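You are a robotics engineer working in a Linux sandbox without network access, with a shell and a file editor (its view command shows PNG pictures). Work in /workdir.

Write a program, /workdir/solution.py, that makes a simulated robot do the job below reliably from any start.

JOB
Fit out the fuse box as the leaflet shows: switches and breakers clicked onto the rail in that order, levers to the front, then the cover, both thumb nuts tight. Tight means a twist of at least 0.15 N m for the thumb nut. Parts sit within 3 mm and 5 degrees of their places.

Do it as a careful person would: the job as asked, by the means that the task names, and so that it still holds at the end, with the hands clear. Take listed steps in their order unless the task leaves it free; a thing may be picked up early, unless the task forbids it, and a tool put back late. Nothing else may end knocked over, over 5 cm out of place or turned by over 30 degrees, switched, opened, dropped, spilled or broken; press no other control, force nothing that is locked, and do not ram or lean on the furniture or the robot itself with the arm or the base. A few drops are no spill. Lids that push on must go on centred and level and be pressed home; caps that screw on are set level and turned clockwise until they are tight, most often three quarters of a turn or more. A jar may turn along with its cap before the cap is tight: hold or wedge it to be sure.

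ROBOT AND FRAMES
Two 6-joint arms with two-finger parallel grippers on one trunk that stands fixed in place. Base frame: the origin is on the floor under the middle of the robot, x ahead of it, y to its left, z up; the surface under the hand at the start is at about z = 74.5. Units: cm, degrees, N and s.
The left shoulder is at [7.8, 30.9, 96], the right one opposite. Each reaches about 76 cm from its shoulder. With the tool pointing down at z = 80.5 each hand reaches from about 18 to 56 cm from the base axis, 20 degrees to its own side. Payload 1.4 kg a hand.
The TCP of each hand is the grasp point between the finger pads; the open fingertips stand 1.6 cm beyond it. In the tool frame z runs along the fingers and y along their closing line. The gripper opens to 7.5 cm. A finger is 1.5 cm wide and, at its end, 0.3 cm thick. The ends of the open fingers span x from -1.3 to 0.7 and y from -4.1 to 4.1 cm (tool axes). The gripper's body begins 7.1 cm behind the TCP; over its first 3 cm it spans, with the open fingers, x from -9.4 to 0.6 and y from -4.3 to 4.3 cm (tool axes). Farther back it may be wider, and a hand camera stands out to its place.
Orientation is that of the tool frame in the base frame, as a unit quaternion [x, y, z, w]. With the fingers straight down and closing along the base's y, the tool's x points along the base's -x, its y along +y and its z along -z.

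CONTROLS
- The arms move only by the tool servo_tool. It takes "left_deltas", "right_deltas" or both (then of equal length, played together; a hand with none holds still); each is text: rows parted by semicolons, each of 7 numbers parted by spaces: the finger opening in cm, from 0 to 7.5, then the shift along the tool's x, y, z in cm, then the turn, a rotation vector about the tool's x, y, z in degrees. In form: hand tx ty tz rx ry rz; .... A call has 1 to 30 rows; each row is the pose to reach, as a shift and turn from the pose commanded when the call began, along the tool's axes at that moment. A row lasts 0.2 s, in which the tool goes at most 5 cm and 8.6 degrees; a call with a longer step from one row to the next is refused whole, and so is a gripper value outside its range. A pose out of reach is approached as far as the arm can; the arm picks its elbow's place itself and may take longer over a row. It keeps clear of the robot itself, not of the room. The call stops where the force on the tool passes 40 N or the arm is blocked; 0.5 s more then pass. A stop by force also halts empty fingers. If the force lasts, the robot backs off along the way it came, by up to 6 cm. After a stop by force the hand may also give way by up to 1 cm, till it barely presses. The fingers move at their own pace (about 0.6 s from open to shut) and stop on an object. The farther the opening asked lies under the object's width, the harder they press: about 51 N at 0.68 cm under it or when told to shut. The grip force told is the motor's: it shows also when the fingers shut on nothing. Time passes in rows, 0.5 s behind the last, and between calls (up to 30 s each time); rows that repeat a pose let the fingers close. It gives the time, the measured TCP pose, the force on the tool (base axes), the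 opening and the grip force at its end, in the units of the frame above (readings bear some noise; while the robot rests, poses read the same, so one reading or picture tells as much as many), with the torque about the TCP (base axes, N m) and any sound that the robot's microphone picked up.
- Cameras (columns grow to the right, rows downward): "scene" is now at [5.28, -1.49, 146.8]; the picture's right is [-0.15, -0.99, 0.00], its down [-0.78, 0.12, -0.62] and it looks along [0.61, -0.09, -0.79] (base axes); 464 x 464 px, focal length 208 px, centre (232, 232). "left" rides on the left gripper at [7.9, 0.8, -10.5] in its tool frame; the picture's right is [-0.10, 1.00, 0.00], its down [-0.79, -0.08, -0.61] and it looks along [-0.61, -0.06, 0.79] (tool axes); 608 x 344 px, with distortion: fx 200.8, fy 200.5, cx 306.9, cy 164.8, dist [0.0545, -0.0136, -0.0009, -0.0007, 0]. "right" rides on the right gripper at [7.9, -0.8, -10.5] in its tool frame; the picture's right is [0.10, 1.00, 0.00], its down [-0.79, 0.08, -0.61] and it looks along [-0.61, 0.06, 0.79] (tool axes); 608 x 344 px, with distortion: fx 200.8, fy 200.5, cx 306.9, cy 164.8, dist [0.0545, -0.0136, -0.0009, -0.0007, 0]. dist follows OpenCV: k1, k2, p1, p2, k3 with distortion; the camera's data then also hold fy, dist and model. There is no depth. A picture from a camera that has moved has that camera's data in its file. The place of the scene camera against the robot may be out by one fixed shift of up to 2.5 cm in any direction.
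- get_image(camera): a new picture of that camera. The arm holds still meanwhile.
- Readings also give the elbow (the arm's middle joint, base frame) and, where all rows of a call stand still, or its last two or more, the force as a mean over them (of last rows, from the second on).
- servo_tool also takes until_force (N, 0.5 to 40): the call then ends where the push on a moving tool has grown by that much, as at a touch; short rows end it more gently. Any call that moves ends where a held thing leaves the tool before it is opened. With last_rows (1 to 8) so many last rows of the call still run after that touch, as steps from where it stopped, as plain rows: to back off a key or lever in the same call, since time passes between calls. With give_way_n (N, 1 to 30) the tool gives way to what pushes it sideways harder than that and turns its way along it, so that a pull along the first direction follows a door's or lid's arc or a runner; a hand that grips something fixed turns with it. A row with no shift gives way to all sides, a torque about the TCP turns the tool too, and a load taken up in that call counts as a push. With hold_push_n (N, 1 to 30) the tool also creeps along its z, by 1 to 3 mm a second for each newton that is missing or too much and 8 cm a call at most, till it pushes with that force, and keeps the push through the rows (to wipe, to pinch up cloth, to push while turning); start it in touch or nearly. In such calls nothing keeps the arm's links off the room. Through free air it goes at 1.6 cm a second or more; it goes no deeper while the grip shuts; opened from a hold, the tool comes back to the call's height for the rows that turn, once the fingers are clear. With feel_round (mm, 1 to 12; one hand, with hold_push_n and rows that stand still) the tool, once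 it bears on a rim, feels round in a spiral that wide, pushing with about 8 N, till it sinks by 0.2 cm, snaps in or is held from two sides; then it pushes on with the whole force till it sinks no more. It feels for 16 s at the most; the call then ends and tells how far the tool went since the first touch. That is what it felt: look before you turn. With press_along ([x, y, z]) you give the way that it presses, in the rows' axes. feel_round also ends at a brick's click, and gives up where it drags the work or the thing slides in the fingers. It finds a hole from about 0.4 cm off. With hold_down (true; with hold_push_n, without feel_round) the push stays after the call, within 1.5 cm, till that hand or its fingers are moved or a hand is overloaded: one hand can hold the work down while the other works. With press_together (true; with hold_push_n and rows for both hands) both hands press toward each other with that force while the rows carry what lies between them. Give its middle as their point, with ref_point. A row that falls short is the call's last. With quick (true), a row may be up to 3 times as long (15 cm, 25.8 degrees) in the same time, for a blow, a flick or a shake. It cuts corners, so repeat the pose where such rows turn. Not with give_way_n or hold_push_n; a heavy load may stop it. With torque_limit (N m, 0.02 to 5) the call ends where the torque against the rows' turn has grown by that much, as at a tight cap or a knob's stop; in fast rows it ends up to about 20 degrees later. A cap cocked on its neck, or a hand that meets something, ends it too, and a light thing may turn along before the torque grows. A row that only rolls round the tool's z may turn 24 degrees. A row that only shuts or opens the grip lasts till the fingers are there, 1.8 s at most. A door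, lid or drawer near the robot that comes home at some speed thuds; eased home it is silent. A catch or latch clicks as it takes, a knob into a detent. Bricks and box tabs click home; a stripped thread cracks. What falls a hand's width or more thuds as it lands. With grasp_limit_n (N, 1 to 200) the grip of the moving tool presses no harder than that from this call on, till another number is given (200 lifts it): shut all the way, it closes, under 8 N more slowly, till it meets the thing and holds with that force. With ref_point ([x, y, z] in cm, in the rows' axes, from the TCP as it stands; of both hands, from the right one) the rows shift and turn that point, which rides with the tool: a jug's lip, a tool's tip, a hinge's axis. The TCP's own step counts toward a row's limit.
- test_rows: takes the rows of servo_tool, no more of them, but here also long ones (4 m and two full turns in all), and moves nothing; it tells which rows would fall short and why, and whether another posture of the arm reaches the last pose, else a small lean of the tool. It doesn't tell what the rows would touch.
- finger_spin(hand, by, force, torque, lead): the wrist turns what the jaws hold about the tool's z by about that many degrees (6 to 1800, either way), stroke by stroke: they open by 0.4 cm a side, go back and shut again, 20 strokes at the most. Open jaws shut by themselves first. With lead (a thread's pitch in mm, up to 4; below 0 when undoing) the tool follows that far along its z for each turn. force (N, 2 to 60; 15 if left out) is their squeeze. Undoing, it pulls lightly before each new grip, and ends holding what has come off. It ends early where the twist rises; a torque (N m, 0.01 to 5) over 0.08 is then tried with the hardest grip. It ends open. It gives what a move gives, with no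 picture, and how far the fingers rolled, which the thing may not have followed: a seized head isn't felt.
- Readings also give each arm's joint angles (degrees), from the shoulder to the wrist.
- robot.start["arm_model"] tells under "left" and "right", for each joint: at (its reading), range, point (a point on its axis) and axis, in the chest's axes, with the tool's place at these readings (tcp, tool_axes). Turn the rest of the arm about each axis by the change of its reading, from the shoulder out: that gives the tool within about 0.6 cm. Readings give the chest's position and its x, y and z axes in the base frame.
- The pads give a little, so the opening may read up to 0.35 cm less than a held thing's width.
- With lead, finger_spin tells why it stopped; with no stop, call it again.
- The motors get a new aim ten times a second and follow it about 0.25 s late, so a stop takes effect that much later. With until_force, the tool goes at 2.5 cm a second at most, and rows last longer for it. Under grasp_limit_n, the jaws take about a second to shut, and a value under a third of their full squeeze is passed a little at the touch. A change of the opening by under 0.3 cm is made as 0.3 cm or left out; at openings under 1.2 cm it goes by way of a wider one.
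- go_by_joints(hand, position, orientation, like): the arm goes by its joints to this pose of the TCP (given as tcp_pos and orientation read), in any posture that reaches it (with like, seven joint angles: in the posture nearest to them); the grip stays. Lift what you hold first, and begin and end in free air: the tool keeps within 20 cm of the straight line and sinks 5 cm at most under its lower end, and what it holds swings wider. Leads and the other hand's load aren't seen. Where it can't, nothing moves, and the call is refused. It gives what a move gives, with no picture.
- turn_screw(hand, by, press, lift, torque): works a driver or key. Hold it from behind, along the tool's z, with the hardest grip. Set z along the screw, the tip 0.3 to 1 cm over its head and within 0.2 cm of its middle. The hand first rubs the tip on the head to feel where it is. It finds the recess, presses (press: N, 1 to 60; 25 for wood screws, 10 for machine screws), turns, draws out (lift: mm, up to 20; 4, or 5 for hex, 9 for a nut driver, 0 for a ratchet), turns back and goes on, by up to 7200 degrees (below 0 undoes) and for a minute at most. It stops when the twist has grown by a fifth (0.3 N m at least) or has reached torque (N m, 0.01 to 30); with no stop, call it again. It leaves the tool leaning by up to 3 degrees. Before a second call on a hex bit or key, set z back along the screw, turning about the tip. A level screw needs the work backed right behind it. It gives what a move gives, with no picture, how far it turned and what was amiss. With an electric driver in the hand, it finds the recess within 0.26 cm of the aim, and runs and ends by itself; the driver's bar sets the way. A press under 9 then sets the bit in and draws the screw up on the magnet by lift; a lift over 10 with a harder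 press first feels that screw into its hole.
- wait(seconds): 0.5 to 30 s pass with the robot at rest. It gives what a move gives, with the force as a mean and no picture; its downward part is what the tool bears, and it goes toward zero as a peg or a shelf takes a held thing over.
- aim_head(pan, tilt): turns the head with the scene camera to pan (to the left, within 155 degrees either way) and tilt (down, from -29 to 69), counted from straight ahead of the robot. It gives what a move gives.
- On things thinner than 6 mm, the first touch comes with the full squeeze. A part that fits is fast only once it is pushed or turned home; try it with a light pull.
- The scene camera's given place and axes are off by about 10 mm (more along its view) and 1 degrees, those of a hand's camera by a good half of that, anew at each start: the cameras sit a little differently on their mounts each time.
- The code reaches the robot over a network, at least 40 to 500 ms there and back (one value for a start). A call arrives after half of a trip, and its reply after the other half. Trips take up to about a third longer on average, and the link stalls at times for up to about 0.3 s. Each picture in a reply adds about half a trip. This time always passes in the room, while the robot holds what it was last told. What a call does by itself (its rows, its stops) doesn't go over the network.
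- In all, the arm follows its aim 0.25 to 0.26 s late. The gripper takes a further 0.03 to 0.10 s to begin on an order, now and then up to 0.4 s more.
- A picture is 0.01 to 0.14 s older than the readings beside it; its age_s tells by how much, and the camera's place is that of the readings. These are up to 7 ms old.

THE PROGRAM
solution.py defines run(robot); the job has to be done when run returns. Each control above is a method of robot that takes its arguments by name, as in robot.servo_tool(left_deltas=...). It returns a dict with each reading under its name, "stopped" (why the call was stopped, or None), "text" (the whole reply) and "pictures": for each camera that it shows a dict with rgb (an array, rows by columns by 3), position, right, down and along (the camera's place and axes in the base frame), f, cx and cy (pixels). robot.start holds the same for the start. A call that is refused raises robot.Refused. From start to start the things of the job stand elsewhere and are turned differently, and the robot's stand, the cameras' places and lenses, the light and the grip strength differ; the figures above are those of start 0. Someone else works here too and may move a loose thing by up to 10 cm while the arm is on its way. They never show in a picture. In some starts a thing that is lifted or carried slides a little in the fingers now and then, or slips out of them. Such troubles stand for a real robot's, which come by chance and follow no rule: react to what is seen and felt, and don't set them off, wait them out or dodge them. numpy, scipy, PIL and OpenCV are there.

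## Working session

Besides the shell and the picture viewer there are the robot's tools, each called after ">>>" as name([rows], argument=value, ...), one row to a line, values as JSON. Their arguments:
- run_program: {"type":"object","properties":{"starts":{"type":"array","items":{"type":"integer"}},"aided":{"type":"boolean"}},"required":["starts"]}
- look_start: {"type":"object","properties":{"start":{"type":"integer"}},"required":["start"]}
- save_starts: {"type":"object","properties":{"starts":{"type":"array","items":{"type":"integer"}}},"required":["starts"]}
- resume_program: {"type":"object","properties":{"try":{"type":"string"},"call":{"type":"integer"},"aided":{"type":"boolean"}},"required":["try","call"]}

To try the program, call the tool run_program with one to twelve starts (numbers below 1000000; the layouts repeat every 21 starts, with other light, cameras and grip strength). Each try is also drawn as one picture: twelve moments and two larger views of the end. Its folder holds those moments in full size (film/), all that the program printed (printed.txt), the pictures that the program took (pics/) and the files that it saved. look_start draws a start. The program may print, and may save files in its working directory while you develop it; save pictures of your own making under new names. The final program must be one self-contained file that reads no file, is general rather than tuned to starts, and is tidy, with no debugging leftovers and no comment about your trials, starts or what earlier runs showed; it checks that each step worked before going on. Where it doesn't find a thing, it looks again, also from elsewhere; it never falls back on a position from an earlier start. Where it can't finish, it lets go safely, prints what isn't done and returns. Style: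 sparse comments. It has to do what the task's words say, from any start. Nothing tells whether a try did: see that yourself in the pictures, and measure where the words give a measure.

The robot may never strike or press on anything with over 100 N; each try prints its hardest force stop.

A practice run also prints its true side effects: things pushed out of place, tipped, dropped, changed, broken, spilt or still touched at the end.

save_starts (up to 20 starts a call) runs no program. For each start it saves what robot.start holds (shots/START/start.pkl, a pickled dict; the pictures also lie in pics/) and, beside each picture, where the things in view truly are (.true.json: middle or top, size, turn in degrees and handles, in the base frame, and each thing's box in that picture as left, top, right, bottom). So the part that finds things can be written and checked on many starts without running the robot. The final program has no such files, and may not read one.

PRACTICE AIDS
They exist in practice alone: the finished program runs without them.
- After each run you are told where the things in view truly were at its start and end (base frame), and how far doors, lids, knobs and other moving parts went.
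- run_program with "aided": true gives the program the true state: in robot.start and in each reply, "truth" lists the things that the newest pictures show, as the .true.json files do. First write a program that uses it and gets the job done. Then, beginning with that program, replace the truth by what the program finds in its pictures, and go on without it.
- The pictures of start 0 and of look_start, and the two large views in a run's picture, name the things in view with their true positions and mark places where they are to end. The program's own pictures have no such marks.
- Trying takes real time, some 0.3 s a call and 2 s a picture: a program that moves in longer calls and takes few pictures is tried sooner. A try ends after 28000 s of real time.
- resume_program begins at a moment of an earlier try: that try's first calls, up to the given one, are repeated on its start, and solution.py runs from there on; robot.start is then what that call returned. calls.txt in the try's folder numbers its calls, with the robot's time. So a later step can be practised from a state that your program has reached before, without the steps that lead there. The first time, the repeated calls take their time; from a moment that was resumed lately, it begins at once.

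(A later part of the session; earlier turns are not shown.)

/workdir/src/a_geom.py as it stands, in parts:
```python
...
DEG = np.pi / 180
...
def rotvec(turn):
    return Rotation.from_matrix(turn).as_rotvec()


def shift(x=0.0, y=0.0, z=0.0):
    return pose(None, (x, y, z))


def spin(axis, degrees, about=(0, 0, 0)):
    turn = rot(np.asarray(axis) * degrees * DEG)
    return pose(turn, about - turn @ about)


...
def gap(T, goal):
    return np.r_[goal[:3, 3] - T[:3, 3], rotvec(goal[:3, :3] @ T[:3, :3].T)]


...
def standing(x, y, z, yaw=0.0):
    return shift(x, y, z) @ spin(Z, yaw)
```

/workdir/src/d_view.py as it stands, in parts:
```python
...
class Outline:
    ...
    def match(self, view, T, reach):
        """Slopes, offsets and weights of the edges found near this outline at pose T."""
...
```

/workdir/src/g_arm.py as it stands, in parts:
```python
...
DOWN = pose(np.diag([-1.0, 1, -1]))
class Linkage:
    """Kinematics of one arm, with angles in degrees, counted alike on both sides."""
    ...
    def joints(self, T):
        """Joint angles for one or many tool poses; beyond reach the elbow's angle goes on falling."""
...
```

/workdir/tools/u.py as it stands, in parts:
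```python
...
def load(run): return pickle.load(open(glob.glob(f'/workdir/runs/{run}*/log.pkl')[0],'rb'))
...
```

```bash
cd /workdir; cat > /tmp/t.py <<'E'
import sys;sys.path.insert(0,'/workdir/tools')
from u import *
exec(''.join(open(f).read() for f in sorted(glob.glob('/workdir/src/[a-z]_*.py'))))
def ori(x, y, z, yaw=0, lean=0, roll=0): return standing(x, y, z, yaw) @ spin(Y, -lean) @ spin(X, roll) @ DOWN
d=load('009_start10');s=d['start']
for side in ('left','right'): print(s['arm_model'][side])
p=s['arm_model']['left']['point'];L=Linkage(np.r_[p[0][:2],p[1][2]]+s['chest position']);print(L.base)
for i in range(47,58):
    e=d['log'][i]
    if 'cmd' in e: print(i+1,e['cmd'][:3,3],L.joints(e['cmd']),e['r']['left_joint angles'])
T=standing(53.85,46.44,75.6,3)@ori(0,-.15,6.72,-90,12)
for h in (0,3.5,10): print(L.joints(shift(z=h)@T))
for n in range(0,21):
    s=pickle.load(open(f'shots/{n}/start.pkl','rb'));p=s['arm_model']['left']['point'];print(n,np.r_[p[0][:2],p[1][2]]+s['chest position'],s['left_tcp_pos'],s['right_tcp_pos'],s['head pan, tilt'])
E
python3 /tmp/t.py; cat tools/reach.py | head -40
```

```text
{'at': [-40.86, 4.57, 0.0, 97.63, 77.41, 90.48, -40.61], 'range': [[-148.0, 173.0], [-88.0, 118.0], [0.0, 0.0], [2.0, 175.0], [-88.0, 88.0], [2.0, 178.0], [-118.0, 118.0]], 'point': [[6.0, 30.0, -4.09], [7.51, 31.31, 0.0], [7.51, 31.31, 0.0], [9.11, 32.68, 26.32], [28.18, 49.18, 27.0], [31.2, 51.8, 19.63], [28.21, 49.25, 16.07]], 'axis': [[0.0, 0.0, -1.0], [-0.6542, 0.7563, 0.0], [0.0, 0.0, 0.0], [-0.6542, 0.7563, 0.0], [-0.6542, 0.7563, 0.0], [0.7563, 0.6542, 0.0068], [0.0003, -0.0107, 0.9999]], 'slides': [False, False, False, False, False, False, False], 'tcp': [23.81, 49.37, 2.98], 'tool_axes': [[-1.0, -0.0044, 0.0003], [-0.0044, 0.9999, 0.0107], [-0.0003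, 0.0107, -0.9999]]}
{'at': [-26.09, 5.12, 0.0, 101.47, 72.97, 90.54, -25.99], 'range': [[-148.0, 173.0], [-88.0, 118.0], [0.0, 0.0], [2.0, 175.0], [-88.0, 88.0], [2.0, 178.0], [-118.0, 118.0]], 'point': [[6.0, -30.0, -4.09], [7.8, -30.88, 0.0], [7.8, -30.88, 0.0], [9.91, -31.91, 26.29], [32.54, -42.99, 25.05], [36.14, -44.76, 17.68], [32.6, -43.06, 14.12]], 'axis': [[0.0, 0.0, 1.0], [0.4398, 0.8981, 0.0], [0.0, 0.0, 0.0], [0.4398, 0.8981, 0.0], [0.4398, 0.8981, 0.0], [-0.8981, 0.4398, -0.0076], [0.0028, -0.0117, -0.9999]], 'slides': [False, False, False, False, False, False, False], 'tcp': [28.24, -43.21, 1.01], 'tool_axes': [[-1.0, 0.0018, -0.0028], [0.0018, 0.9999, -0.0117], [0.0028, -0.0117, -0.9999]]}
[ 6.   29.99 96.  ]
48 [57.1  46.71 89.49] [  17.99   66.69   20.     88.    -13.92 -105.03] [-17.8, 67.7, 0.0, 18.3, 89.4, 76.3, -104.7]
49 [55.81 46.33 82.57] [  17.99   74.45   20.     88.    -13.82 -105.14] [-18.1, 75.0, 0.0, 19.5, 88.9, 76.3, -105.2]
51 [55.31 46.17 80.76] [  17.99   76.52   20.     88.    -13.82 -105.06] [-18.1, 73.8, 0.0, 17.8, 86.2, 76.3, -105.2]
52 [54.51 45.37 80.16] [  17.41   67.98   38.41   77.99  -13.87 -104.47] [-17.8, 62.2, 0.0, 36.4, 72.1, 77.0, -105.2]
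53 [54.51 45.37 79.96] [  17.41   68.03   38.77   77.57  -13.87 -104.47] [-17.6, 61.8, 0.0, 36.3, 73.4, 77.3, -105.2]
54 [54.51 45.37 79.96] [  17.41   68.03   38.77   77.57  -13.87 -104.47] [-17.5, 63.9, 0.0, 37.8, 76.3, 77.8, -104.9]
56 [54.23 45.34 81.23] [  17.48   66.07   39.73   78.48  -13.85 -104.54] [-17.5, 63.8, 0.0, 37.8, 76.7, 77.8, -104.9]
57 [54.25 45.34 81.23] [  17.47   66.08   39.7    78.45  -13.85 -104.53] [-17.5, 63.8, 0.0, 37.8, 76.7, 77.8, -104.9]
58 [54.25 45.34 81.23] [  17.47   66.08   39.7    78.45  -13.85 -104.53] [-17.7, 64.0, 0.0, 38.1, 80.5, 77.9, -104.4]
[  17.88   63.06   43.13   76.94  -11.59 -105.2 ]
[  17.88   63.64   34.05   85.44  -11.59 -105.2 ]
[  17.88   66.8     7.45  102.57  -11.59 -105.2 ]
0 [ 6.01 29.98 95.99] [28.29, 42.82, 96.88] [33.0, -21.83, 99.98] [-8.5, 51.9]
1 [ 5.99 30.01 96.  ] [21.29, 51.14, 97.02] [26.58, -6.34, 101.63] [2.9, 59.2]
2 [ 5.99 29.99 96.  ] [25.53, 46.95, 96.96] [30.04, -14.62, 97.05] [-0.3, 44.8]
3 [ 6.   30.01 96.  ] [22.08, 50.38, 102.11] [29.35, -41.48, 96.7] [4.4, 60.6]
4 [ 5.98 30.   96.  ] [25.48, 47.12, 96.8] [30.35, -13.62, 101.15] [-2.0, 59.1]
5 [ 5.99 30.02 95.99] [23.78, 49.15, 96.96] [28.2, -43.27, 100.12] [0.4, 57.3]
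6 [ 5.99 30.   96.  ] [25.49, 47.09, 96.97] [31.47, -10.98, 97.05] [-1.7, 60.1]
7 [ 6.   29.98 96.01] [24.02, 49.22, 96.95] [31.23, -11.82, 97.04] [0.9, 50.2]
8 [ 5.98 29.99 96.01] [21.91, 51.03, 99.11] [29.21, -41.0, 96.71] [2.0, 53.4]
9 [ 6.   30.01 95.99] [23.53, 49.33, 96.96] [31.96, -9.55, 97.02] [0.9, 55.8]
10 [ 6.   29.99 96.  ] [23.8, 49.36, 98.99] [28.23, -43.19, 97.01] [-1.3, 62.7]
11 [ 5.99 30.   96.  ] [25.64, 47.11, 101.24] [26.62, -45.37, 100.41] [-2.7, 64.0]
12 [ 6.01 29.99 95.99] [21.61, 51.07, 99.39] [26.83, -4.77, 97.09] [5.4, 63.7]
13 [ 6.   29.99 95.99] [21.77, 50.35, 99.44] [29.28, -41.19, 96.64] [3.9, 61.6]
14 [ 6.01 30.   96.  ] [23.9, 48.81, 99.51] [28.09, -43.63, 101.23] [0.6, 51.1]
15 [ 6.01 29.99 95.98] [23.68, 49.12, 97.09] [28.05, -43.15, 96.76] [-3.1, 59.5]
16 [ 6.   30.   95.99] [25.78, 46.94, 96.93] [29.97, -14.85, 97.03] [-3.2, 49.1]
17 [ 5.99 30.   95.99] [23.69, 49.12, 97.02] [28.25, -43.24, 96.88] [-2.5, 46.3]
18 [ 6.   30.02 96.  ] [27.21, 45.22, 96.97] [34.19, -19.62, 97.01] [-8.4, 52.1]
19 [ 5.98 29.99 95.99] [23.79, 48.81, 102.37] [31.79, -9.48, 97.05] [3.8, 66.6]
20 [ 6.01 30.   95.99] [25.71, 46.77, 96.9] [26.5, -45.61, 101.78] [-3.9, 43.4]
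import pickle,sys;sys.path.insert(0,'tools')
from kin import *
np.set_printoptions(precision=0,suppress=True,linewidth=200)
d=pickle.load(open('shots/15/start.pkl','rb'));K={s:Kin(d,s) for s in('left','right')}
def marg(s,p,R):
    k=K[s];a=np.degrees(np.arctan2(p[1]-k.pt[0][1],p[0]-6))*k.ax[0][2]
    q,e=k.ik(np.array(p,float),R,[a,40,60,60,90,0])
    m=min((q-k.rng[:,0]).min(),(k.rng[:,1]-q).min(),q[2]-20)
    return (m if e<.02 else -10-e*10),q
for bx,by in[(49,-2.5),(49,-7.5),(49,-12.5),(54,-2.5),(54,-7.5),(54,-12.5),(54,-17.5),(54,-22.5)]:
    print('box',bx,by)
    for sy in(6.3,0,-7.2):
        o=[]
        for s in K:
            for yaw in(90,-90):
                o.append(f'{s[0]}{yaw}:'+str(np.array([min(marg(s,(bx,by+sy,z),ori(yaw,l))[0] for z in(83,87)) for l in(-25,-12,0,15,30)]).clip(-9).astype(int)))
        print('  slot',sy,*o)
    for off in(0,):
      for yaw in(90,-90):
        print('  cover',off,yaw,'pick',np.array([min(marg('right',(bx+4.5,by-33+off,z),ori(yaw,l))[0] for z in(78.7,81)) for l in(-25,-12,0,15,30,45)]),'place',np.array([min(marg('right',(bx+4.5,by+off,z),ori(yaw,l))[0] for z in(83.6,86.5)) for l in(-25,-12,0,15,30,45)]))
    for sy in(11.8,-11.8):
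        print('  nut',sy,*[s[0]+str(np.array([min(marg(s,(bx,by+sy,86.5),ori(np.degrees(np.arctan2(by+sy-K[s].pt[0][1],bx-6))+y,l))[0] for y in(-45,0,45)) for l in(0,10,20,30,40)]).clip(-9).astype(int)) for s in K])
```

View /workdir/runs/009_start10/film/03_69s.png

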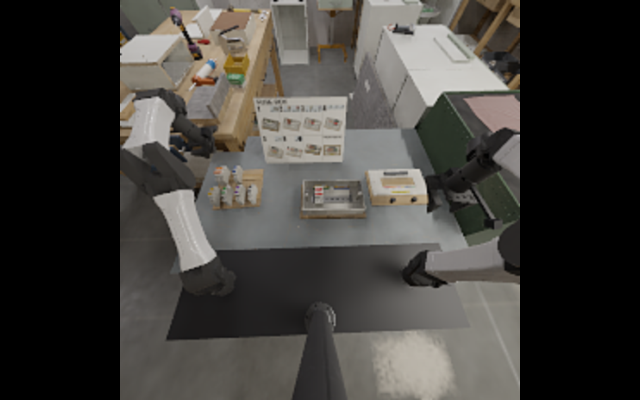

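```bash
cd /workdir; cat > tools/s.py <<'E'
import sys;sys.path.insert(0,'/workdir/tools')
from u import *
exec(''.join(open(f).read() for f in sorted(glob.glob('/workdir/src/[a-z]_*.py'))))
def ori(x, y, z, yaw=0, lean=0, roll=0): return standing(x, y, z, yaw) @ spin(Y, -lean) @ spin(X, roll) @ DOWN
def show(T): return np.r_[T[:3, 3], rotvec(T[:3, :3]) / DEG]
def showgap(a, b): g = gap(a, b); return np.r_[g[:3], g[3:] / DEG]
K={'left':Linkage((6,30,96)),'right':Linkage((6,-30,96))}
E
cat > /tmp/t.py <<'E'
exec(open('/workdir/tools/s.py').read())
import re,collections
for run in('007_start15','009_start10','009_start17'):
    d=load(run);lag=[];prev={}
    for i,e in enumerate(d['log']):
        if 'cmd' not in e: continue
        k=K[e['side']];q=k.joints(e['cmd']);dq=k.joints(e['read'])-q
        st=e['r']['stopped'] or 'as far' in e['r']['text']
        if st: print(run,i+1,e['side'],st);prev['st']=3
        elif prev.get('st'): prev['st']-=1;print('    after',i+1,showgap(e['cmd'],e['read']),e['r'][e['side']+'_force']) if prev['st']>0 else 0
        if np.linalg.norm(e['r'][e['side']+'_force'])<2.5 and q[2]>45 and e['side'] in prev and 'st' not in prev: lag.append(np.r_[dq,q-prev[e['side']]])
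        prev[e['side']]=q
        if i>175:break
    lag=np.array(lag);print(run,len(lag))
    if len(lag)>5:
      for j in range(6): print('  j',j,[f'{np.median(lag[m,j]):.2f}±{lag[m,j].std():.2f}' for m in (lag[:,6+j]>1,lag[:,6+j]<-1) if m.any()])
Q=collections.defaultdict(list)
for l in open('runs/009_start17/notes.txt'):
    m=re.match(r'\[(\d+)\]\s+fit (.*) q (\S+) (\d+)',l)
    if m and int(m[1])<125: Q[m[2]].append(f'{m[3]}/{m[4]}')
for k,v in Q.items(): print(k,*v)
E
python3 /tmp/t.py | cut -c1-330
```

```text
007_start15 45 left True
007_start15 46 left True
007_start15 47 left True
007_start15 48 left True
007_start15 49 left True
    after 51 [-0.03  0.15  0.69 -0.47 -0.56  0.15] [-0.1, -0.3, -0.9]
007_start15 52 left True
    after 53 [-0.09  0.17  0.37 -0.05 -0.35  0.04] [1.1, -0.8, 0.6]
007_start15 54 left True
    after 55 [-0.09  0.2   0.24 -0.13 -0.26  0.03] [-1.5, 0.7, -0.2]
007_start15 57 left True
007_start15 58 left True
007_start15 59 left True
007_start15 60 left True
007_start15 61 left True
007_start15 63 left True
007_start15 64 left True
007_start15 65 left True
007_start15 66 left True
007_start15 67 left True
    after 68 [-0.12  0.06  0.26  0.07  0.06 -0.1 ] [0.2, -0.1, 4.9]
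    after 69 [-0.27  0.17  0.47  0.17  0.15 -0.02] [0.2, -0.2, 6.3]
007_start15 85 left True
007_start15 86 left True
007_start15 88 left True
007_start15 89 left True
007_start15 90 left True
007_start15 91 left True
007_start15 92 left True
007_start15 94 left True
007_start15 95 left True
007_start15 96 left True
007_start15 97 left True
007_start15 98 left True
    after 100 [-0.25 -0.07 -0.16 -0.48  0.68  0.14] [-0.2, -0.1, -0.2]
    after 102 [-0.46 -0.13 -1.   -0.72  1.27  0.22] [1.0, 0.5, -1.7]
007_start15 104 left stopped in row 4 (left hand): the held thing left the tool; the commanded pose is now the measured one
    after 105 [-0.14 -0.01 -0.14  0.08  0.08 -0.35] [-2.4, 2.0, -0.6]
    after 106 [-0.11  0.02  0.04 -0.1  -0.12 -0.09] [0.3, -0.2, 1.2]
007_start15 108 left True
007_start15 109 left True
007_start15 110 left True
007_start15 111 left True
007_start15 112 left True
007_start15 114 left True
007_start15 115 left True
007_start15 116 left True
007_start15 117 left True
007_start15 118 left True
007_start15 120 left True
007_start15 121 left True
007_start15 122 left True
007_start15 123 left True
007_start15 124 left True
007_start15 126 left True
007_start15 127 left True
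007_start15 128 left True
007_start15 129 left True
007_start15 130 left True
    after 131 [ 0.08  0.1  -0.14  0.23  0.1   0.15] [1.0, -2.0, 0.0]
    after 132 [ 0.07  0.12 -0.38  0.41  0.27  0.21] [0.6, -0.7, -0.1]
007_start15 20
  j 0 ['-0.25±0.14', '-0.07±0.15']
  j 1 ['-0.26±0.24', '0.22±0.36']
  j 2 ['-0.13±0.33', '0.34±0.31']
  j 3 ['-0.30±0.23', '0.04±0.32']
  j 4 ['0.19±0.00', '0.14±0.11']
  j 5 ['-0.02±0.20', '0.07±0.03']
009_start10 97 left stopped in row 3 (left hand): the force on the tool passed its limit at 40 N (the readings are from after the stop); the commanded pose is now the measured one
    after 98 [-0.45  0.18  1.06 -0.09  0.4   0.11] [-2.8, 3.1, 2.9]
    after 99 [-0.36 -0.13  1.12 -1.15  0.03  0.36] [-0.5, 0.5, 2.9]
009_start10 113 left stopped in row 3 (left hand): the force on the tool passed its limit at 44 N (the readings are from after the stop); the commanded pose is now the measured one
    after 114 [ 0.57 -1.67  4.85 -5.39 -2.2   0.62] [-0.9, 0.7, 19.8]
    after 115 [ 0.12 -0.71  0.97 -1.58 -0.54  0.13] [0.9, -0.9, 5.8]
009_start10 136 left True
009_start10 137 left True
009_start10 138 left True
009_start10 140 left stopped in row 7 (left hand): the arm was blocked (hand on something outside); the commanded pose is now the measured one
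009_start10 141 left stopped in row 3 (left hand): the arm was blocked (hand on something outside); the commanded pose is now the measured one
009_start10 142 left stopped in row 7 (left hand): the arm was blocked (hand on something outside); the commanded pose is now the measured one
009_start10 143 left stopped in row 6 (left hand): the arm was blocked (hand on something outside); the commanded pose is now the measured one
009_start10 144 left stopped in row 14 (left hand): the arm was blocked (hand on something outside); the commanded pose is now the measured one
009_start10 145 left stopped in row 16 (left hand): the arm was blocked (hand on something outside); the commanded pose is now the measured one
009_start10 147 left stopped in row 8 (left hand): the arm was blocked (hand on something outside); the commanded pose is now the measured one
009_start10 148 left stopped in row 10 (left hand): the arm was blocked (hand on something outside); the commanded pose is now the measured one
009_start10 149 left stopped in row 10 (left hand): the force on the tool passed its limit at 42 N (the readings are from after the stop); the commanded pose is now the measured one
009_start10 150 left stopped in row 5 (left hand): the arm was blocked (hand on something outside); the commanded pose is now the measured one
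    after 151 [-0.82 -0.56 -0.96 -0.26  0.79 -1.16] [-4.5, 0.9, 7.9]
    after 152 [-1.49 -0.51 -0.74 -0.25  2.4  -1.37] [-5.1, 1.0, 8.8]
009_start10 155 left stopped in row 2 (left hand): the arm was blocked; the commanded pose is now the measured one
    after 156 [ 0.27 -0.01  0.75 -2.32 -2.59  0.39] [-0.7, -0.4, 0.9]
    after 157 [ 0.64 -0.38  0.9  -2.4  -2.65  0.32] [1.9, 0.1, 1.3]
009_start10 169 left stopped in row 9 (left hand): the held thing left the tool; the commanded pose is now the measured one
    after 170 [ 0.06  0.09 -0.37  0.17  0.26  0.07] [-2.6, 0.1, -0.8]
    after 171 [ 0.13  0.08  0.09  0.09 -0.27  0.06] [1.9, 0.2, 0.4]
009_start10 34
  j 0 ['-0.25±0.15', '0.15±0.15']
  j 1 ['-0.23±0.19', '0.26±0.32']
  j 2 ['0.03±0.90', '0.13±0.45']
  j 3 ['-0.02±0.35', '-0.22±0.57']
  j 4 ['0.08±0.20']
  j 5 ['-0.48±0.00', '0.26±0.23']
009_start17 127 left True
009_start17 128 left True
009_start17 129 left True
009_start17 131 left True
009_start17 132 left True
009_start17 133 left True
009_start17 134 left True
009_start17 135 left True
    after 136 [-0.04 -0.03  0.58 -0.93 -0.48 -0.02] [0.0, -1.8, -1.1]
    after 138 [-0.16 -0.16  0.32 -0.83  0.19 -0.25] [-0.2, -1.6, -0.4]
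009_start17 142 left True
    after 143 [ 0.26  0.31  0.3  -0.16  0.   -0.  ] [0.4, 1.0, -0.7]
009_start17 144 left True
009_start17 146 left True
    after 147 [ 0.19 -0.01 -0.17 -0.38 -0.72  0.27] [3.0, 0.6, 1.3]
    after 148 [ 0.17 -0.23  0.07 -0.46 -0.71  0.13] [-2.7, -0.6, -0.7]
009_start17 164 left True
009_start17 165 left True
009_start17 166 left True
009_start17 168 left True
009_start17 169 left True
009_start17 170 left True
009_start17 171 left True
009_start17 172 left True
009_start17 173 left True
009_start17 175 left True
    after 177 [ 0.41 -2.15  6.96 -7.83 -5.41 -0.32] [-6.0, -6.6, 20.3]
009_start17 50
  j 0 ['-0.06±0.10', '0.03±0.07']
  j 1 ['-0.43±0.26', '0.29±0.47']
  j 2 ['0.31±0.41', '0.41±0.32']
  j 3 ['-0.37±0.25', '-0.19±0.43']
  j 4 ['-0.04±0.10']
  j 5 ['0.00±0.15', '0.16±0.06']
breaker board 0.86/57 0.87/15 0.88/17 1.0/14 0.82/62 0.92/52 0.9/41 0.97/31 0.97/30 0.93/29 0.94/63 0.95/61 0.86/59
red 0.65/31 0.93/106 0.85/103 0.85/80 0.9/52 0.95/61 0.9/52 0.99/68
orange 0.48/29 0.9/118 0.92/117 0.95/85 0.91/56 0.92/59 0.92/52 0.97/67
purple 0.96/90 0.82/79 0.77/79 0.74/66 0.98/40 0.86/42 0.74/38 0.98/40
yellow 0.85/20 0.93/81 0.95/81 0.95/66
blue 0.79/42
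black 0.83/86
green 0.84/67
cover 0.98/226
cover board 0.85/48
thumb nut 0.87/46 1.0/47
fuse box 0.93/268 0.91/245 0.69/109 0.51/124 0.57/143 0.55/165 0.81/75 0.52/84 0.43/127 0.62/135 0.75/69 0.51/76 0.49/91 0.6/122
```

```bash
cd /workdir; grep -m2 "as far" runs/009_start17/notes.txt | cut -c1-420; grep "fit fuse box" runs/009_start17/notes.txt | head -14 | cut -c1-50 | tr '\n' ';'; python3 tools/o.py 009_start17 2 1 63:0,0,608,250 46:0,0,608,250
```

```text
[127] servo l t=173.3 [38.87, -10.49, 84.26] F [-0.9, 0.1, -1.4] g 4.45 56.9   left hand out of reach, approached as far as the arm can: row 1 (row 1: joint 4 at its end (1 is at the shoulder); short by 1.2 cm and 0.0 degrees)
[128] servo l t=174.2 [38.89, -10.54, 84.34] F [0.3, -2.9, -1.4] g 4.45 57.2   left hand out of reach, approached as far as the arm can: row 1 (row 1: joint 4 at its end (1 is at the shoulder); short by 1.3 cm and 2.0 degrees)
[6]    fit fuse box q 0.93 268 at [48.97 -7.45 74.;[14]    fit fuse box q 0.91 245 at [40.23 -7.02 74;[31]    fit fuse box q 0.69 109 at [40.31 -7.24 74;[36]    fit fuse box q 0.51 124 at [40.31 -7.24 74;[42]    fit fuse box q 0.57 143 at [40.31 -7.25 74;[48]    fit fuse box q 0.55 165 at [40.31 -7.25 74;[65]    fit fuse box q 0.81 75 at [40.33 -7.27 74.;[68]    fit fuse box q 0.52 84 at [40.33 -7.27 74.;[73]    fit fuse box q 0.43 127 at [40.33 -7.27 74;[79]    fit fuse box q 0.62 135 at [40.23 -7.39 74;[94]    fit fuse box q 0.75 69 at [40.23 -7.38 74.;[98]    fit fuse box q 0.51 76 at [40.23 -7.38 74.;[105]    fit fuse box q 0.49 91 at [40.23 -7.38 74;[111]    fit fuse box q 0.6 122 at [40.21 -7.43 74;Traceback (most recent call last):
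  File "/workdir/tools/o.py", line 9, in <module>
    e=d[int(n)-1];cam,p=next(iter(e['r']['pictures'].items()));v=View(p)
                        ~~~~^^^^^^^^^^^^^^^^^^^^^^^^^^^^^^^^^^
StopIteration
```

View /workdir/v/a.png

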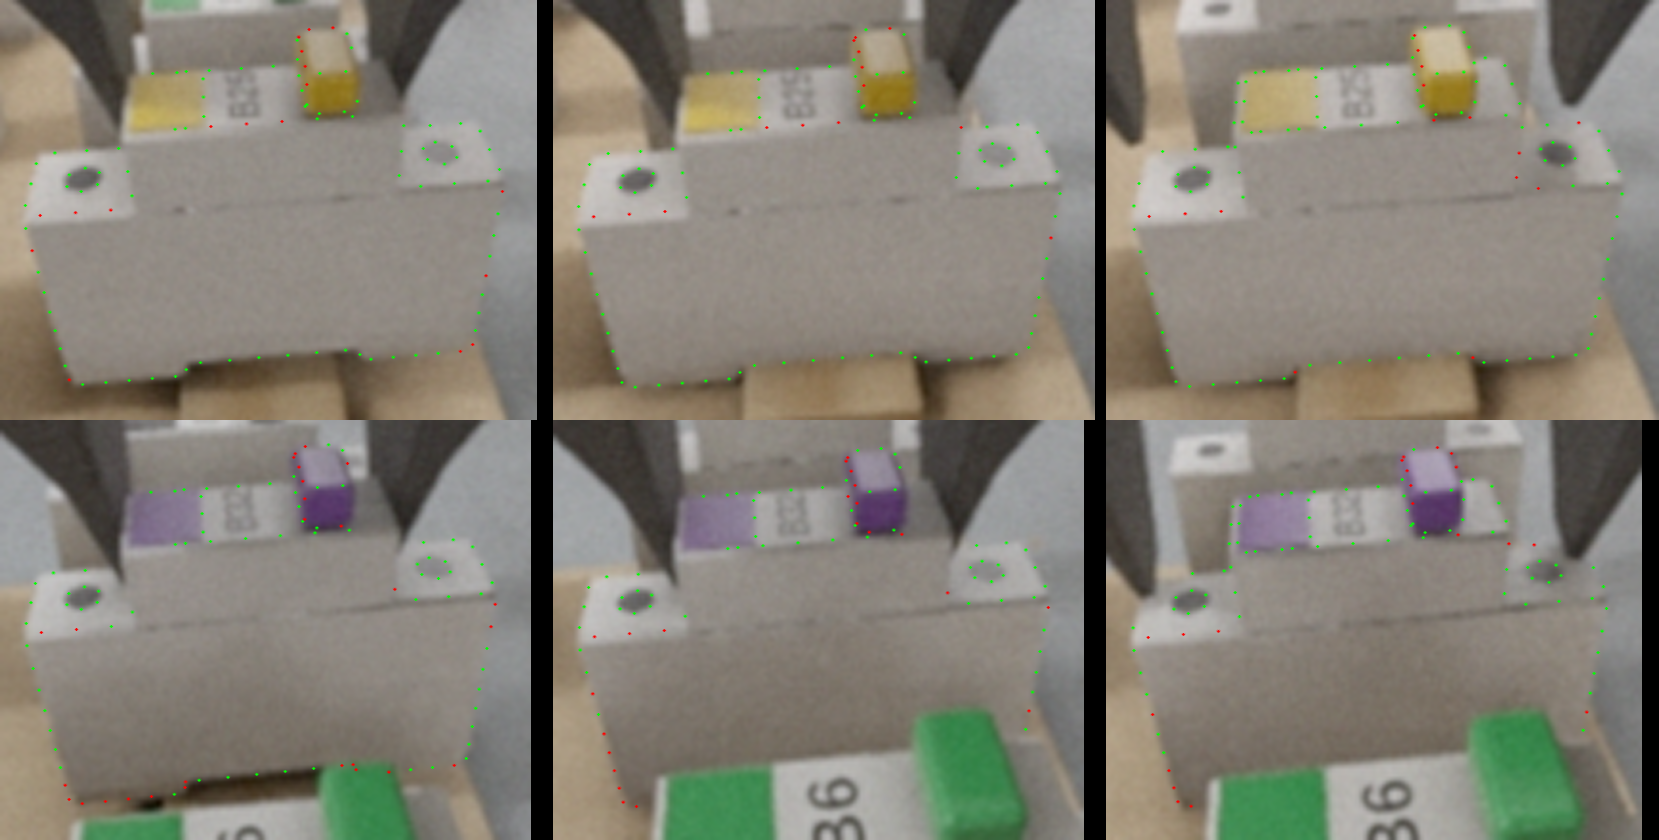

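```bash
cd /workdir; python3 tools/o.py 009_start17 2 1 73:0,0,608,250 48:0,0,608,250
```

```text
(no output)
```

View /workdir/v/a.png

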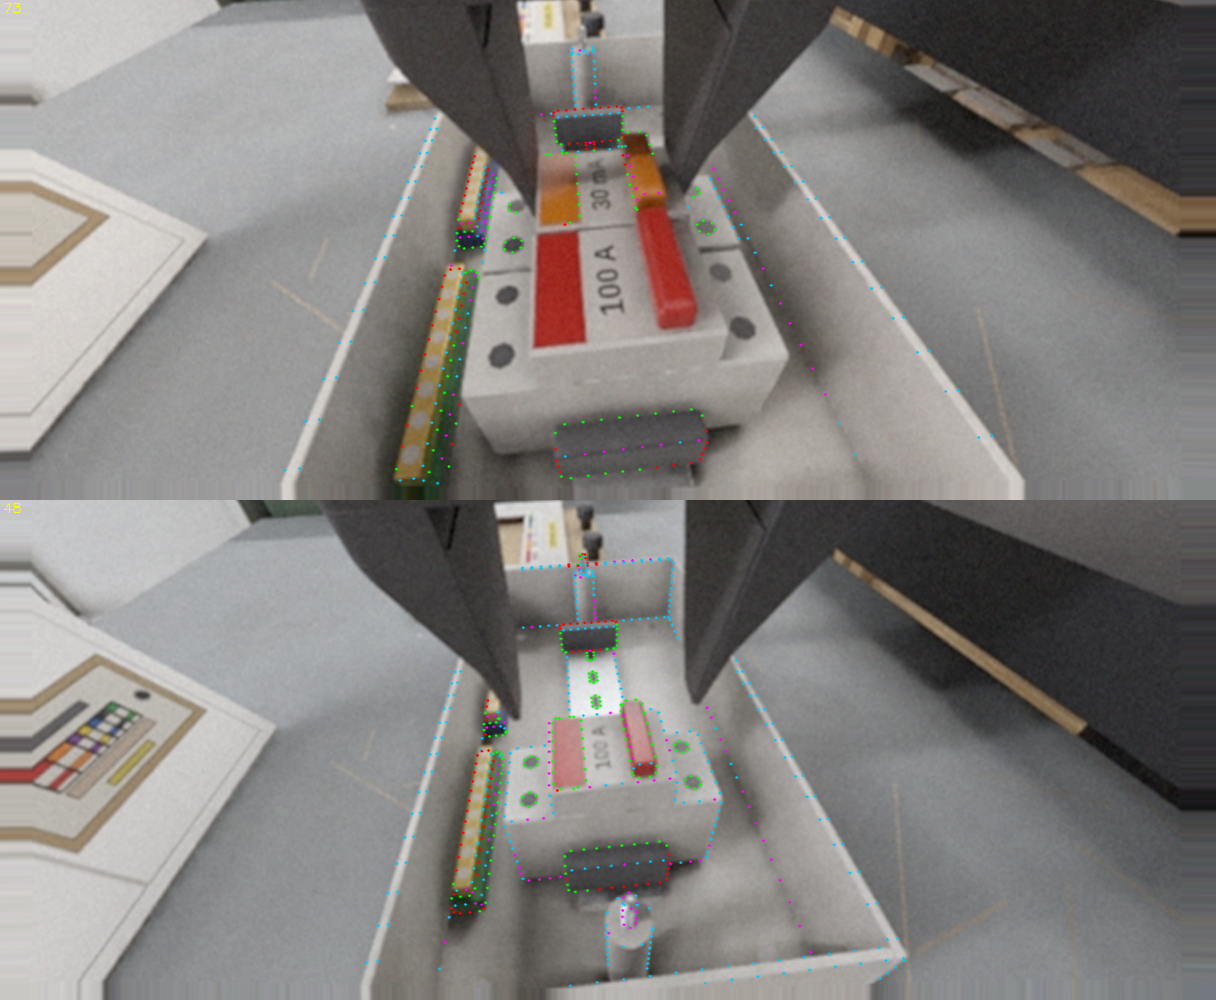

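```bash
cd /workdir; cat tools/ba2.py
```

```text
# ba2.py what runs...
import sys;sys.path.insert(0,'/workdir/tools')
from u import *
exec(''.join(open(f).read() for f in sorted(glob.glob('/workdir/src/[a-e]_*.py'))))
import dims
from dims import box_s,cover_s,brk_s
dims.WHITE=WHITE;dims.WOOD=WOOD
BOXD=dict(dims.BOXD,wz=7.1,rz=2.52,sx=2.07,sy0=8.18,sy1=8.95,pz=7.1,tz=2.5,tx0=5.7,tx1=7.1,ux0=6,ux1=6.8,uz=3.1)
COVD=dict(dims.COVD,w0=-2.34,w1=2.34,wy=8.23,hr=.3,b0=3.87,b1=5.07,by=5.95,lx0=-3.48,lx1=-2.9,kx0=-6.6,kx1=-5.4,ky=4.5)
BRKD=dict(sh=4.85,nx=2.25,nz=6.45,gx=1.8,gz=.5,l0=-1.46,l1=-.72,lm=.22,p0=.96,p1=2.12,pm=.14,scx=3.2,scr=.3,dw=0,L=4.1,top=7.15,z0=0,ndw=0,scy=.9)
def brk_s(d,name):
    g=type('g',(),d);h=WIDTHS[name]/2;y=span(h+g.dw)
    s=[(span(g.L),y,(g.gz,g.sh),WHITE),(span(g.nx),span(h+g.ndw),(g.sh,g.nz),WHITE),((g.l0,g.l1),span(h-g.lm),(g.nz,g.top),TINTS[name]),((g.p0,g.p1),span(h-g.pm),span(.01,g.nz),TINTS[name])]
    for k in(1,-1):
        s.append(((k*g.gx,k*g.L),y,(g.z0,g.gz),WHITE))
        for c in((-g.scy,g.scy) if h>1 else (0,)): s.append(disc(k*g.scx,c,g.scr,span(.01,g.sh),DARK))
    return s
NUTD=dict(r=1.17,h=.75,z1=1.5,z2=2.8,z0=0)
def nut_s(d,n): return [disc(0,0,d['r'],(d['z1'],d['z2']),(35,35,35)),disc(0,0,d['h'],(d['z0'],d['z1']),(35,35,35))]
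SH={'fuse box':box_shape(),'cover':cover_shape(),'breaker board':breaker_board_shape(),'cover board':cover_board_shape(),'thumb nut':nut_shape(),**{n:breaker_shape(n) for n in TINTS}}
what=sys.argv[1]
fn,D,names,fix={'box':(lambda d,n:box_s(d),BOXD,['fuse box'],['slp','cx']),'cover':(lambda d,n:cover_s(d),COVD,['cover'],[]),'brk':(brk_s,BRKD,list(TINTS),['scx','sh']),'nut':(nut_s,NUTD,['thumb nut'],[])}[what]
P=[]
def cam(m): c=HandCamera.__new__(HandCamera);c.tool=m;return c
for run in sys.argv[2:]:
    if run=='005':
        M,nom=pickle.load(open('/workdir/tools/mounts.pkl','rb'));PP={p['i']:p for p in pics(load('005'))}
        for side,w,tl,tr,q,ql,i in pickle.load(open('/workdir/tools/em.pkl','rb')):
            if w==what: m=M[15,side];P.append(dict(v=cam(m).view(PP[i]['p'],7.5),n=names[0],T=m@inv(tr)@{'box':standing(49,-7.5,74.5),'cover':standing(48.5,-40.5,76.6)}[w],o=[(SH['cover board'],shift(-2,0,-2.1))] if w=='cover' else [],i=i))
        continue
    for i,e in enumerate(load(run)['log']):
        for name,T,pts,hits,sure in e.get('fits',[]):
            if name in names and sure.sum()>30 and hits.mean()>.5 and T[2,3]<(24 if what in('brk','nut') else 35) and 'scene' not in e['r']['pictures']:
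                C=e['mount']@inv(e['tool']);W=[(n,C@t) for n,t in e['world']];me=min((k for k in range(len(W)) if W[k][0]==name),key=lambda k:apart(W[k][1],T)[0])
                P.append(dict(v=cam(e['mount']).view(next(iter(e['r']['pictures'].values())),e['width']),n=name,T=T,T0=T,o=[(SH[n],inv(T)@t) for k,(n,t) in enumerate(W) if k!=me],i=i+1))
P=P[::max(1,len(P)//60)];print(len(P))
keys=list(D)
for reach in [4,3,3,2,2,2,1.5,1.5,1.2]:
    nv=len(keys);n=nv+6*len(P);H=np.zeros((n,n));b=np.zeros(n);res=[]
    S0={nm:(Shape(fn(D,nm),SH[nm].spacing),[Shape(fn(dict(D,**{k:D[k]+1e-3}),nm),spacing=100) for k in keys]) for nm in names}
    for gi,p in enumerate(P):
        sh,shs=S0[p['n']];T=p['T'];o=Outline(p['v'],sh,T,[(s,T@t) for s,t in p['o']]);S,off,w=o.match(p['v'],T,reach);w=w*robust(off,reach*1.2)
        J=np.c_[np.array([((s.points(o.marks)-o.points)@T[:3,:3].T*S[:,:3]).sum(1)*1e3 for s in shs]).T,S];idx=np.r_[np.arange(nv),nv+6*gi+np.arange(6)]
        H[np.ix_(idx,idx)]+=(J.T*w)@J;b[idx]+=(J.T*w)@off;res+=list(off[w>.3]);p['dr']=(carry(T,o.points),(w>.1)&(abs(off)<.7))
        pr=np.diag([1e3]*3+[1e6]*3) if what=='nut' else np.diag([1]*3+[100]*3);H[np.ix_(idx[nv:],idx[nv:])]+=pr
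        if what=='nut': b[idx[nv:]]+=pr@gap(T,p['T0'])
    H[np.arange(nv),np.arange(nv)]+=[1e9 if k in fix else 20 for k in keys]
    x=np.linalg.solve(H,b)
    for k,dx in zip(keys,x): D[k]+=dx
    for gi,p in enumerate(P): p['T']=nudged(p['T'],x[nv+6*gi:nv+6*gi+6])
print(np.std(res),','.join(f'{k}={v:.3f}' for k,v in D.items()))
ims=[]
for p in sorted(P,key=lambda p:p['T'][2,3])[::max(1,len(P)//8)][:6]:
    v=p['v'];px=v.pixels(p['dr'][0]);lo=np.clip(px.min(0)-8,0,None).astype(int);hi=(px.max(0)+8).astype(int);sc=min(560/(hi-lo)[0],420/(hi-lo)[1])
    im=cv2.resize((255*np.clip(v.image[lo[1]:hi[1],lo[0]:hi[0]]/255,0,1)**.8).astype(np.uint8),None,fx=sc,fy=sc,interpolation=cv2.INTER_CUBIC)
    for (x,y),h in zip((px-lo+.5)*sc-.5,p['dr'][1]): cv2.circle(im,(int(x*16),int(y*16)),14,(0,255,0) if h else (255,0,0),-1,cv2.LINE_AA,4)
    ims.append(im[::-1,::-1].copy())
sheet(ims,3)
```

```bash
cd /workdir; grep -n -A12 "BOXD\|def box_s" tools/dims.py | head -24 | cut -c1-330; sed -i "s/for i,e in enumerate(load(run)\['log'\]):/for i,e in enumerate(load(run.split(':')[0])['log'][:int((run+':9999').split(':')[1])]):/; s/tx0=5.7,tx1=7.1,ux0=6,ux1=6.8,uz=3.1/tx0=5.9,tx1=7.1,ux0=6.15,ux1=6.9,uz=3.2/" tools/ba2.py; python3 tools/ba2.py box 009_start17:125 009_start10:47 007_start15:100 006_start2 006_start7
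```

```text
4:BOXD=dict(bz=1.5,wx=7.5,wy=13.5,wt=.3,wz=7.05,fz=1.8,rx=1.75,ry=9.5,rz=2.55,sx=2.1,sy0=8.2,sy1=9.,sz=4.5,slp=2.5,slw=.25,sll=.6,py=11.8,pr=.7,pz=7.05,str=.25,tx0=5.8,tx1=7.2,ty0=1,ty1=9,tz=2.4,ux0=6.1,ux1=6.9,uy0=1.3,uy1=8.7,uz=3.1,cx=0)
5:def box_s(d):
6-    g=type('g',(),d);c=g.cx
7-    s=[((-9,9),(-15,15),(0,g.bz),WOOD),((-g.wx,g.wx),(-g.wy,g.wy),(g.bz,g.fz),WHITE),((c-g.rx,c+g.rx),(-g.ry,g.ry),(g.rz-.04,g.rz),STEEL)]
8-    for k,t in((1,'green'),(-1,'blue')):
9-        s+=[((k*g.wx,k*(g.wx-g.wt)),(-g.wy,g.wy),(g.fz,g.wz),WHITE),((-g.wx+g.wt,g.wx-g.wt),(k*g.wy,k*(g.wy-g.wt)),(g.fz,g.wz),WHITE),
10-            ((c-g.sx,c+g.sx),(k*g.sy0,k*g.sy1),(g.rz,g.sz),GREY),((c-g.pr,c+g.pr),(k*g.py-g.pr,k*g.py+g.pr),(g.fz,g.pz),WHITE,1),((c-g.str,c+g.str),(k*g.py-g.str,k*g.py+g.str),(g.pz,8.4),STEEL,1),
11-            ((g.tx0,g.tx1),(k*g.ty0,k*g.ty1),(g.fz,g.tz),tuple(.6*x for x in TINT[t])),((g.ux0,g.ux1),(k*g.uy0,k*g.uy1),(g.tz,g.uz),BRASS)]
12-    s+=[((c-g.slw,c+g.slw),(k*g.slp-g.sll,k*g.slp+g.sll),(g.rz,g.rz+.01),DARK) for k in range(-3,4)]
13-    return s
14-COVD=dict(t=.3,w0=-2.35,w1=2.35,wy=8.25,hx=0,hy=11.8,hr=.4,b0=4.3,b1=5.3,by=5.5,lx0=-3.5,lx1=-2.8,lg=.1,kx0=-6.7,kx1=-5.3,ky=4,pit=1.8)
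15-def cover_s(d):
16-    g=type('g',(),d);z=(0,g.t);top=(g.t,g.t+.01)
17-    s=[((-7.5,g.w0),(-13.5,13.5),z,WHITE),((g.w1,7.5),(-13.5,13.5),z,WHITE),((g.b0,g.b1),(-g.by,g.by),(g.t,1.9),GREY),((g.kx0,g.kx1),(-g.ky,g.ky),top,(200,180,70))]
27
0.27790000892705513 bz=1.443,wx=7.494,wy=13.512,wt=0.280,wz=7.079,fz=1.797,rx=1.718,ry=9.356,rz=2.500,sx=2.068,sy0=8.179,sy1=8.933,sz=4.476,slp=2.500,slw=0.234,sll=0.590,py=11.824,pr=0.714,pz=7.087,str=0.218,tx0=5.737,tx1=6.983,ty0=1.033,ty1=8.965,tz=2.720,ux0=6.116,ux1=7.004,uy0=1.346,uy1=8.521,uz=3.120,cx=0.000
```

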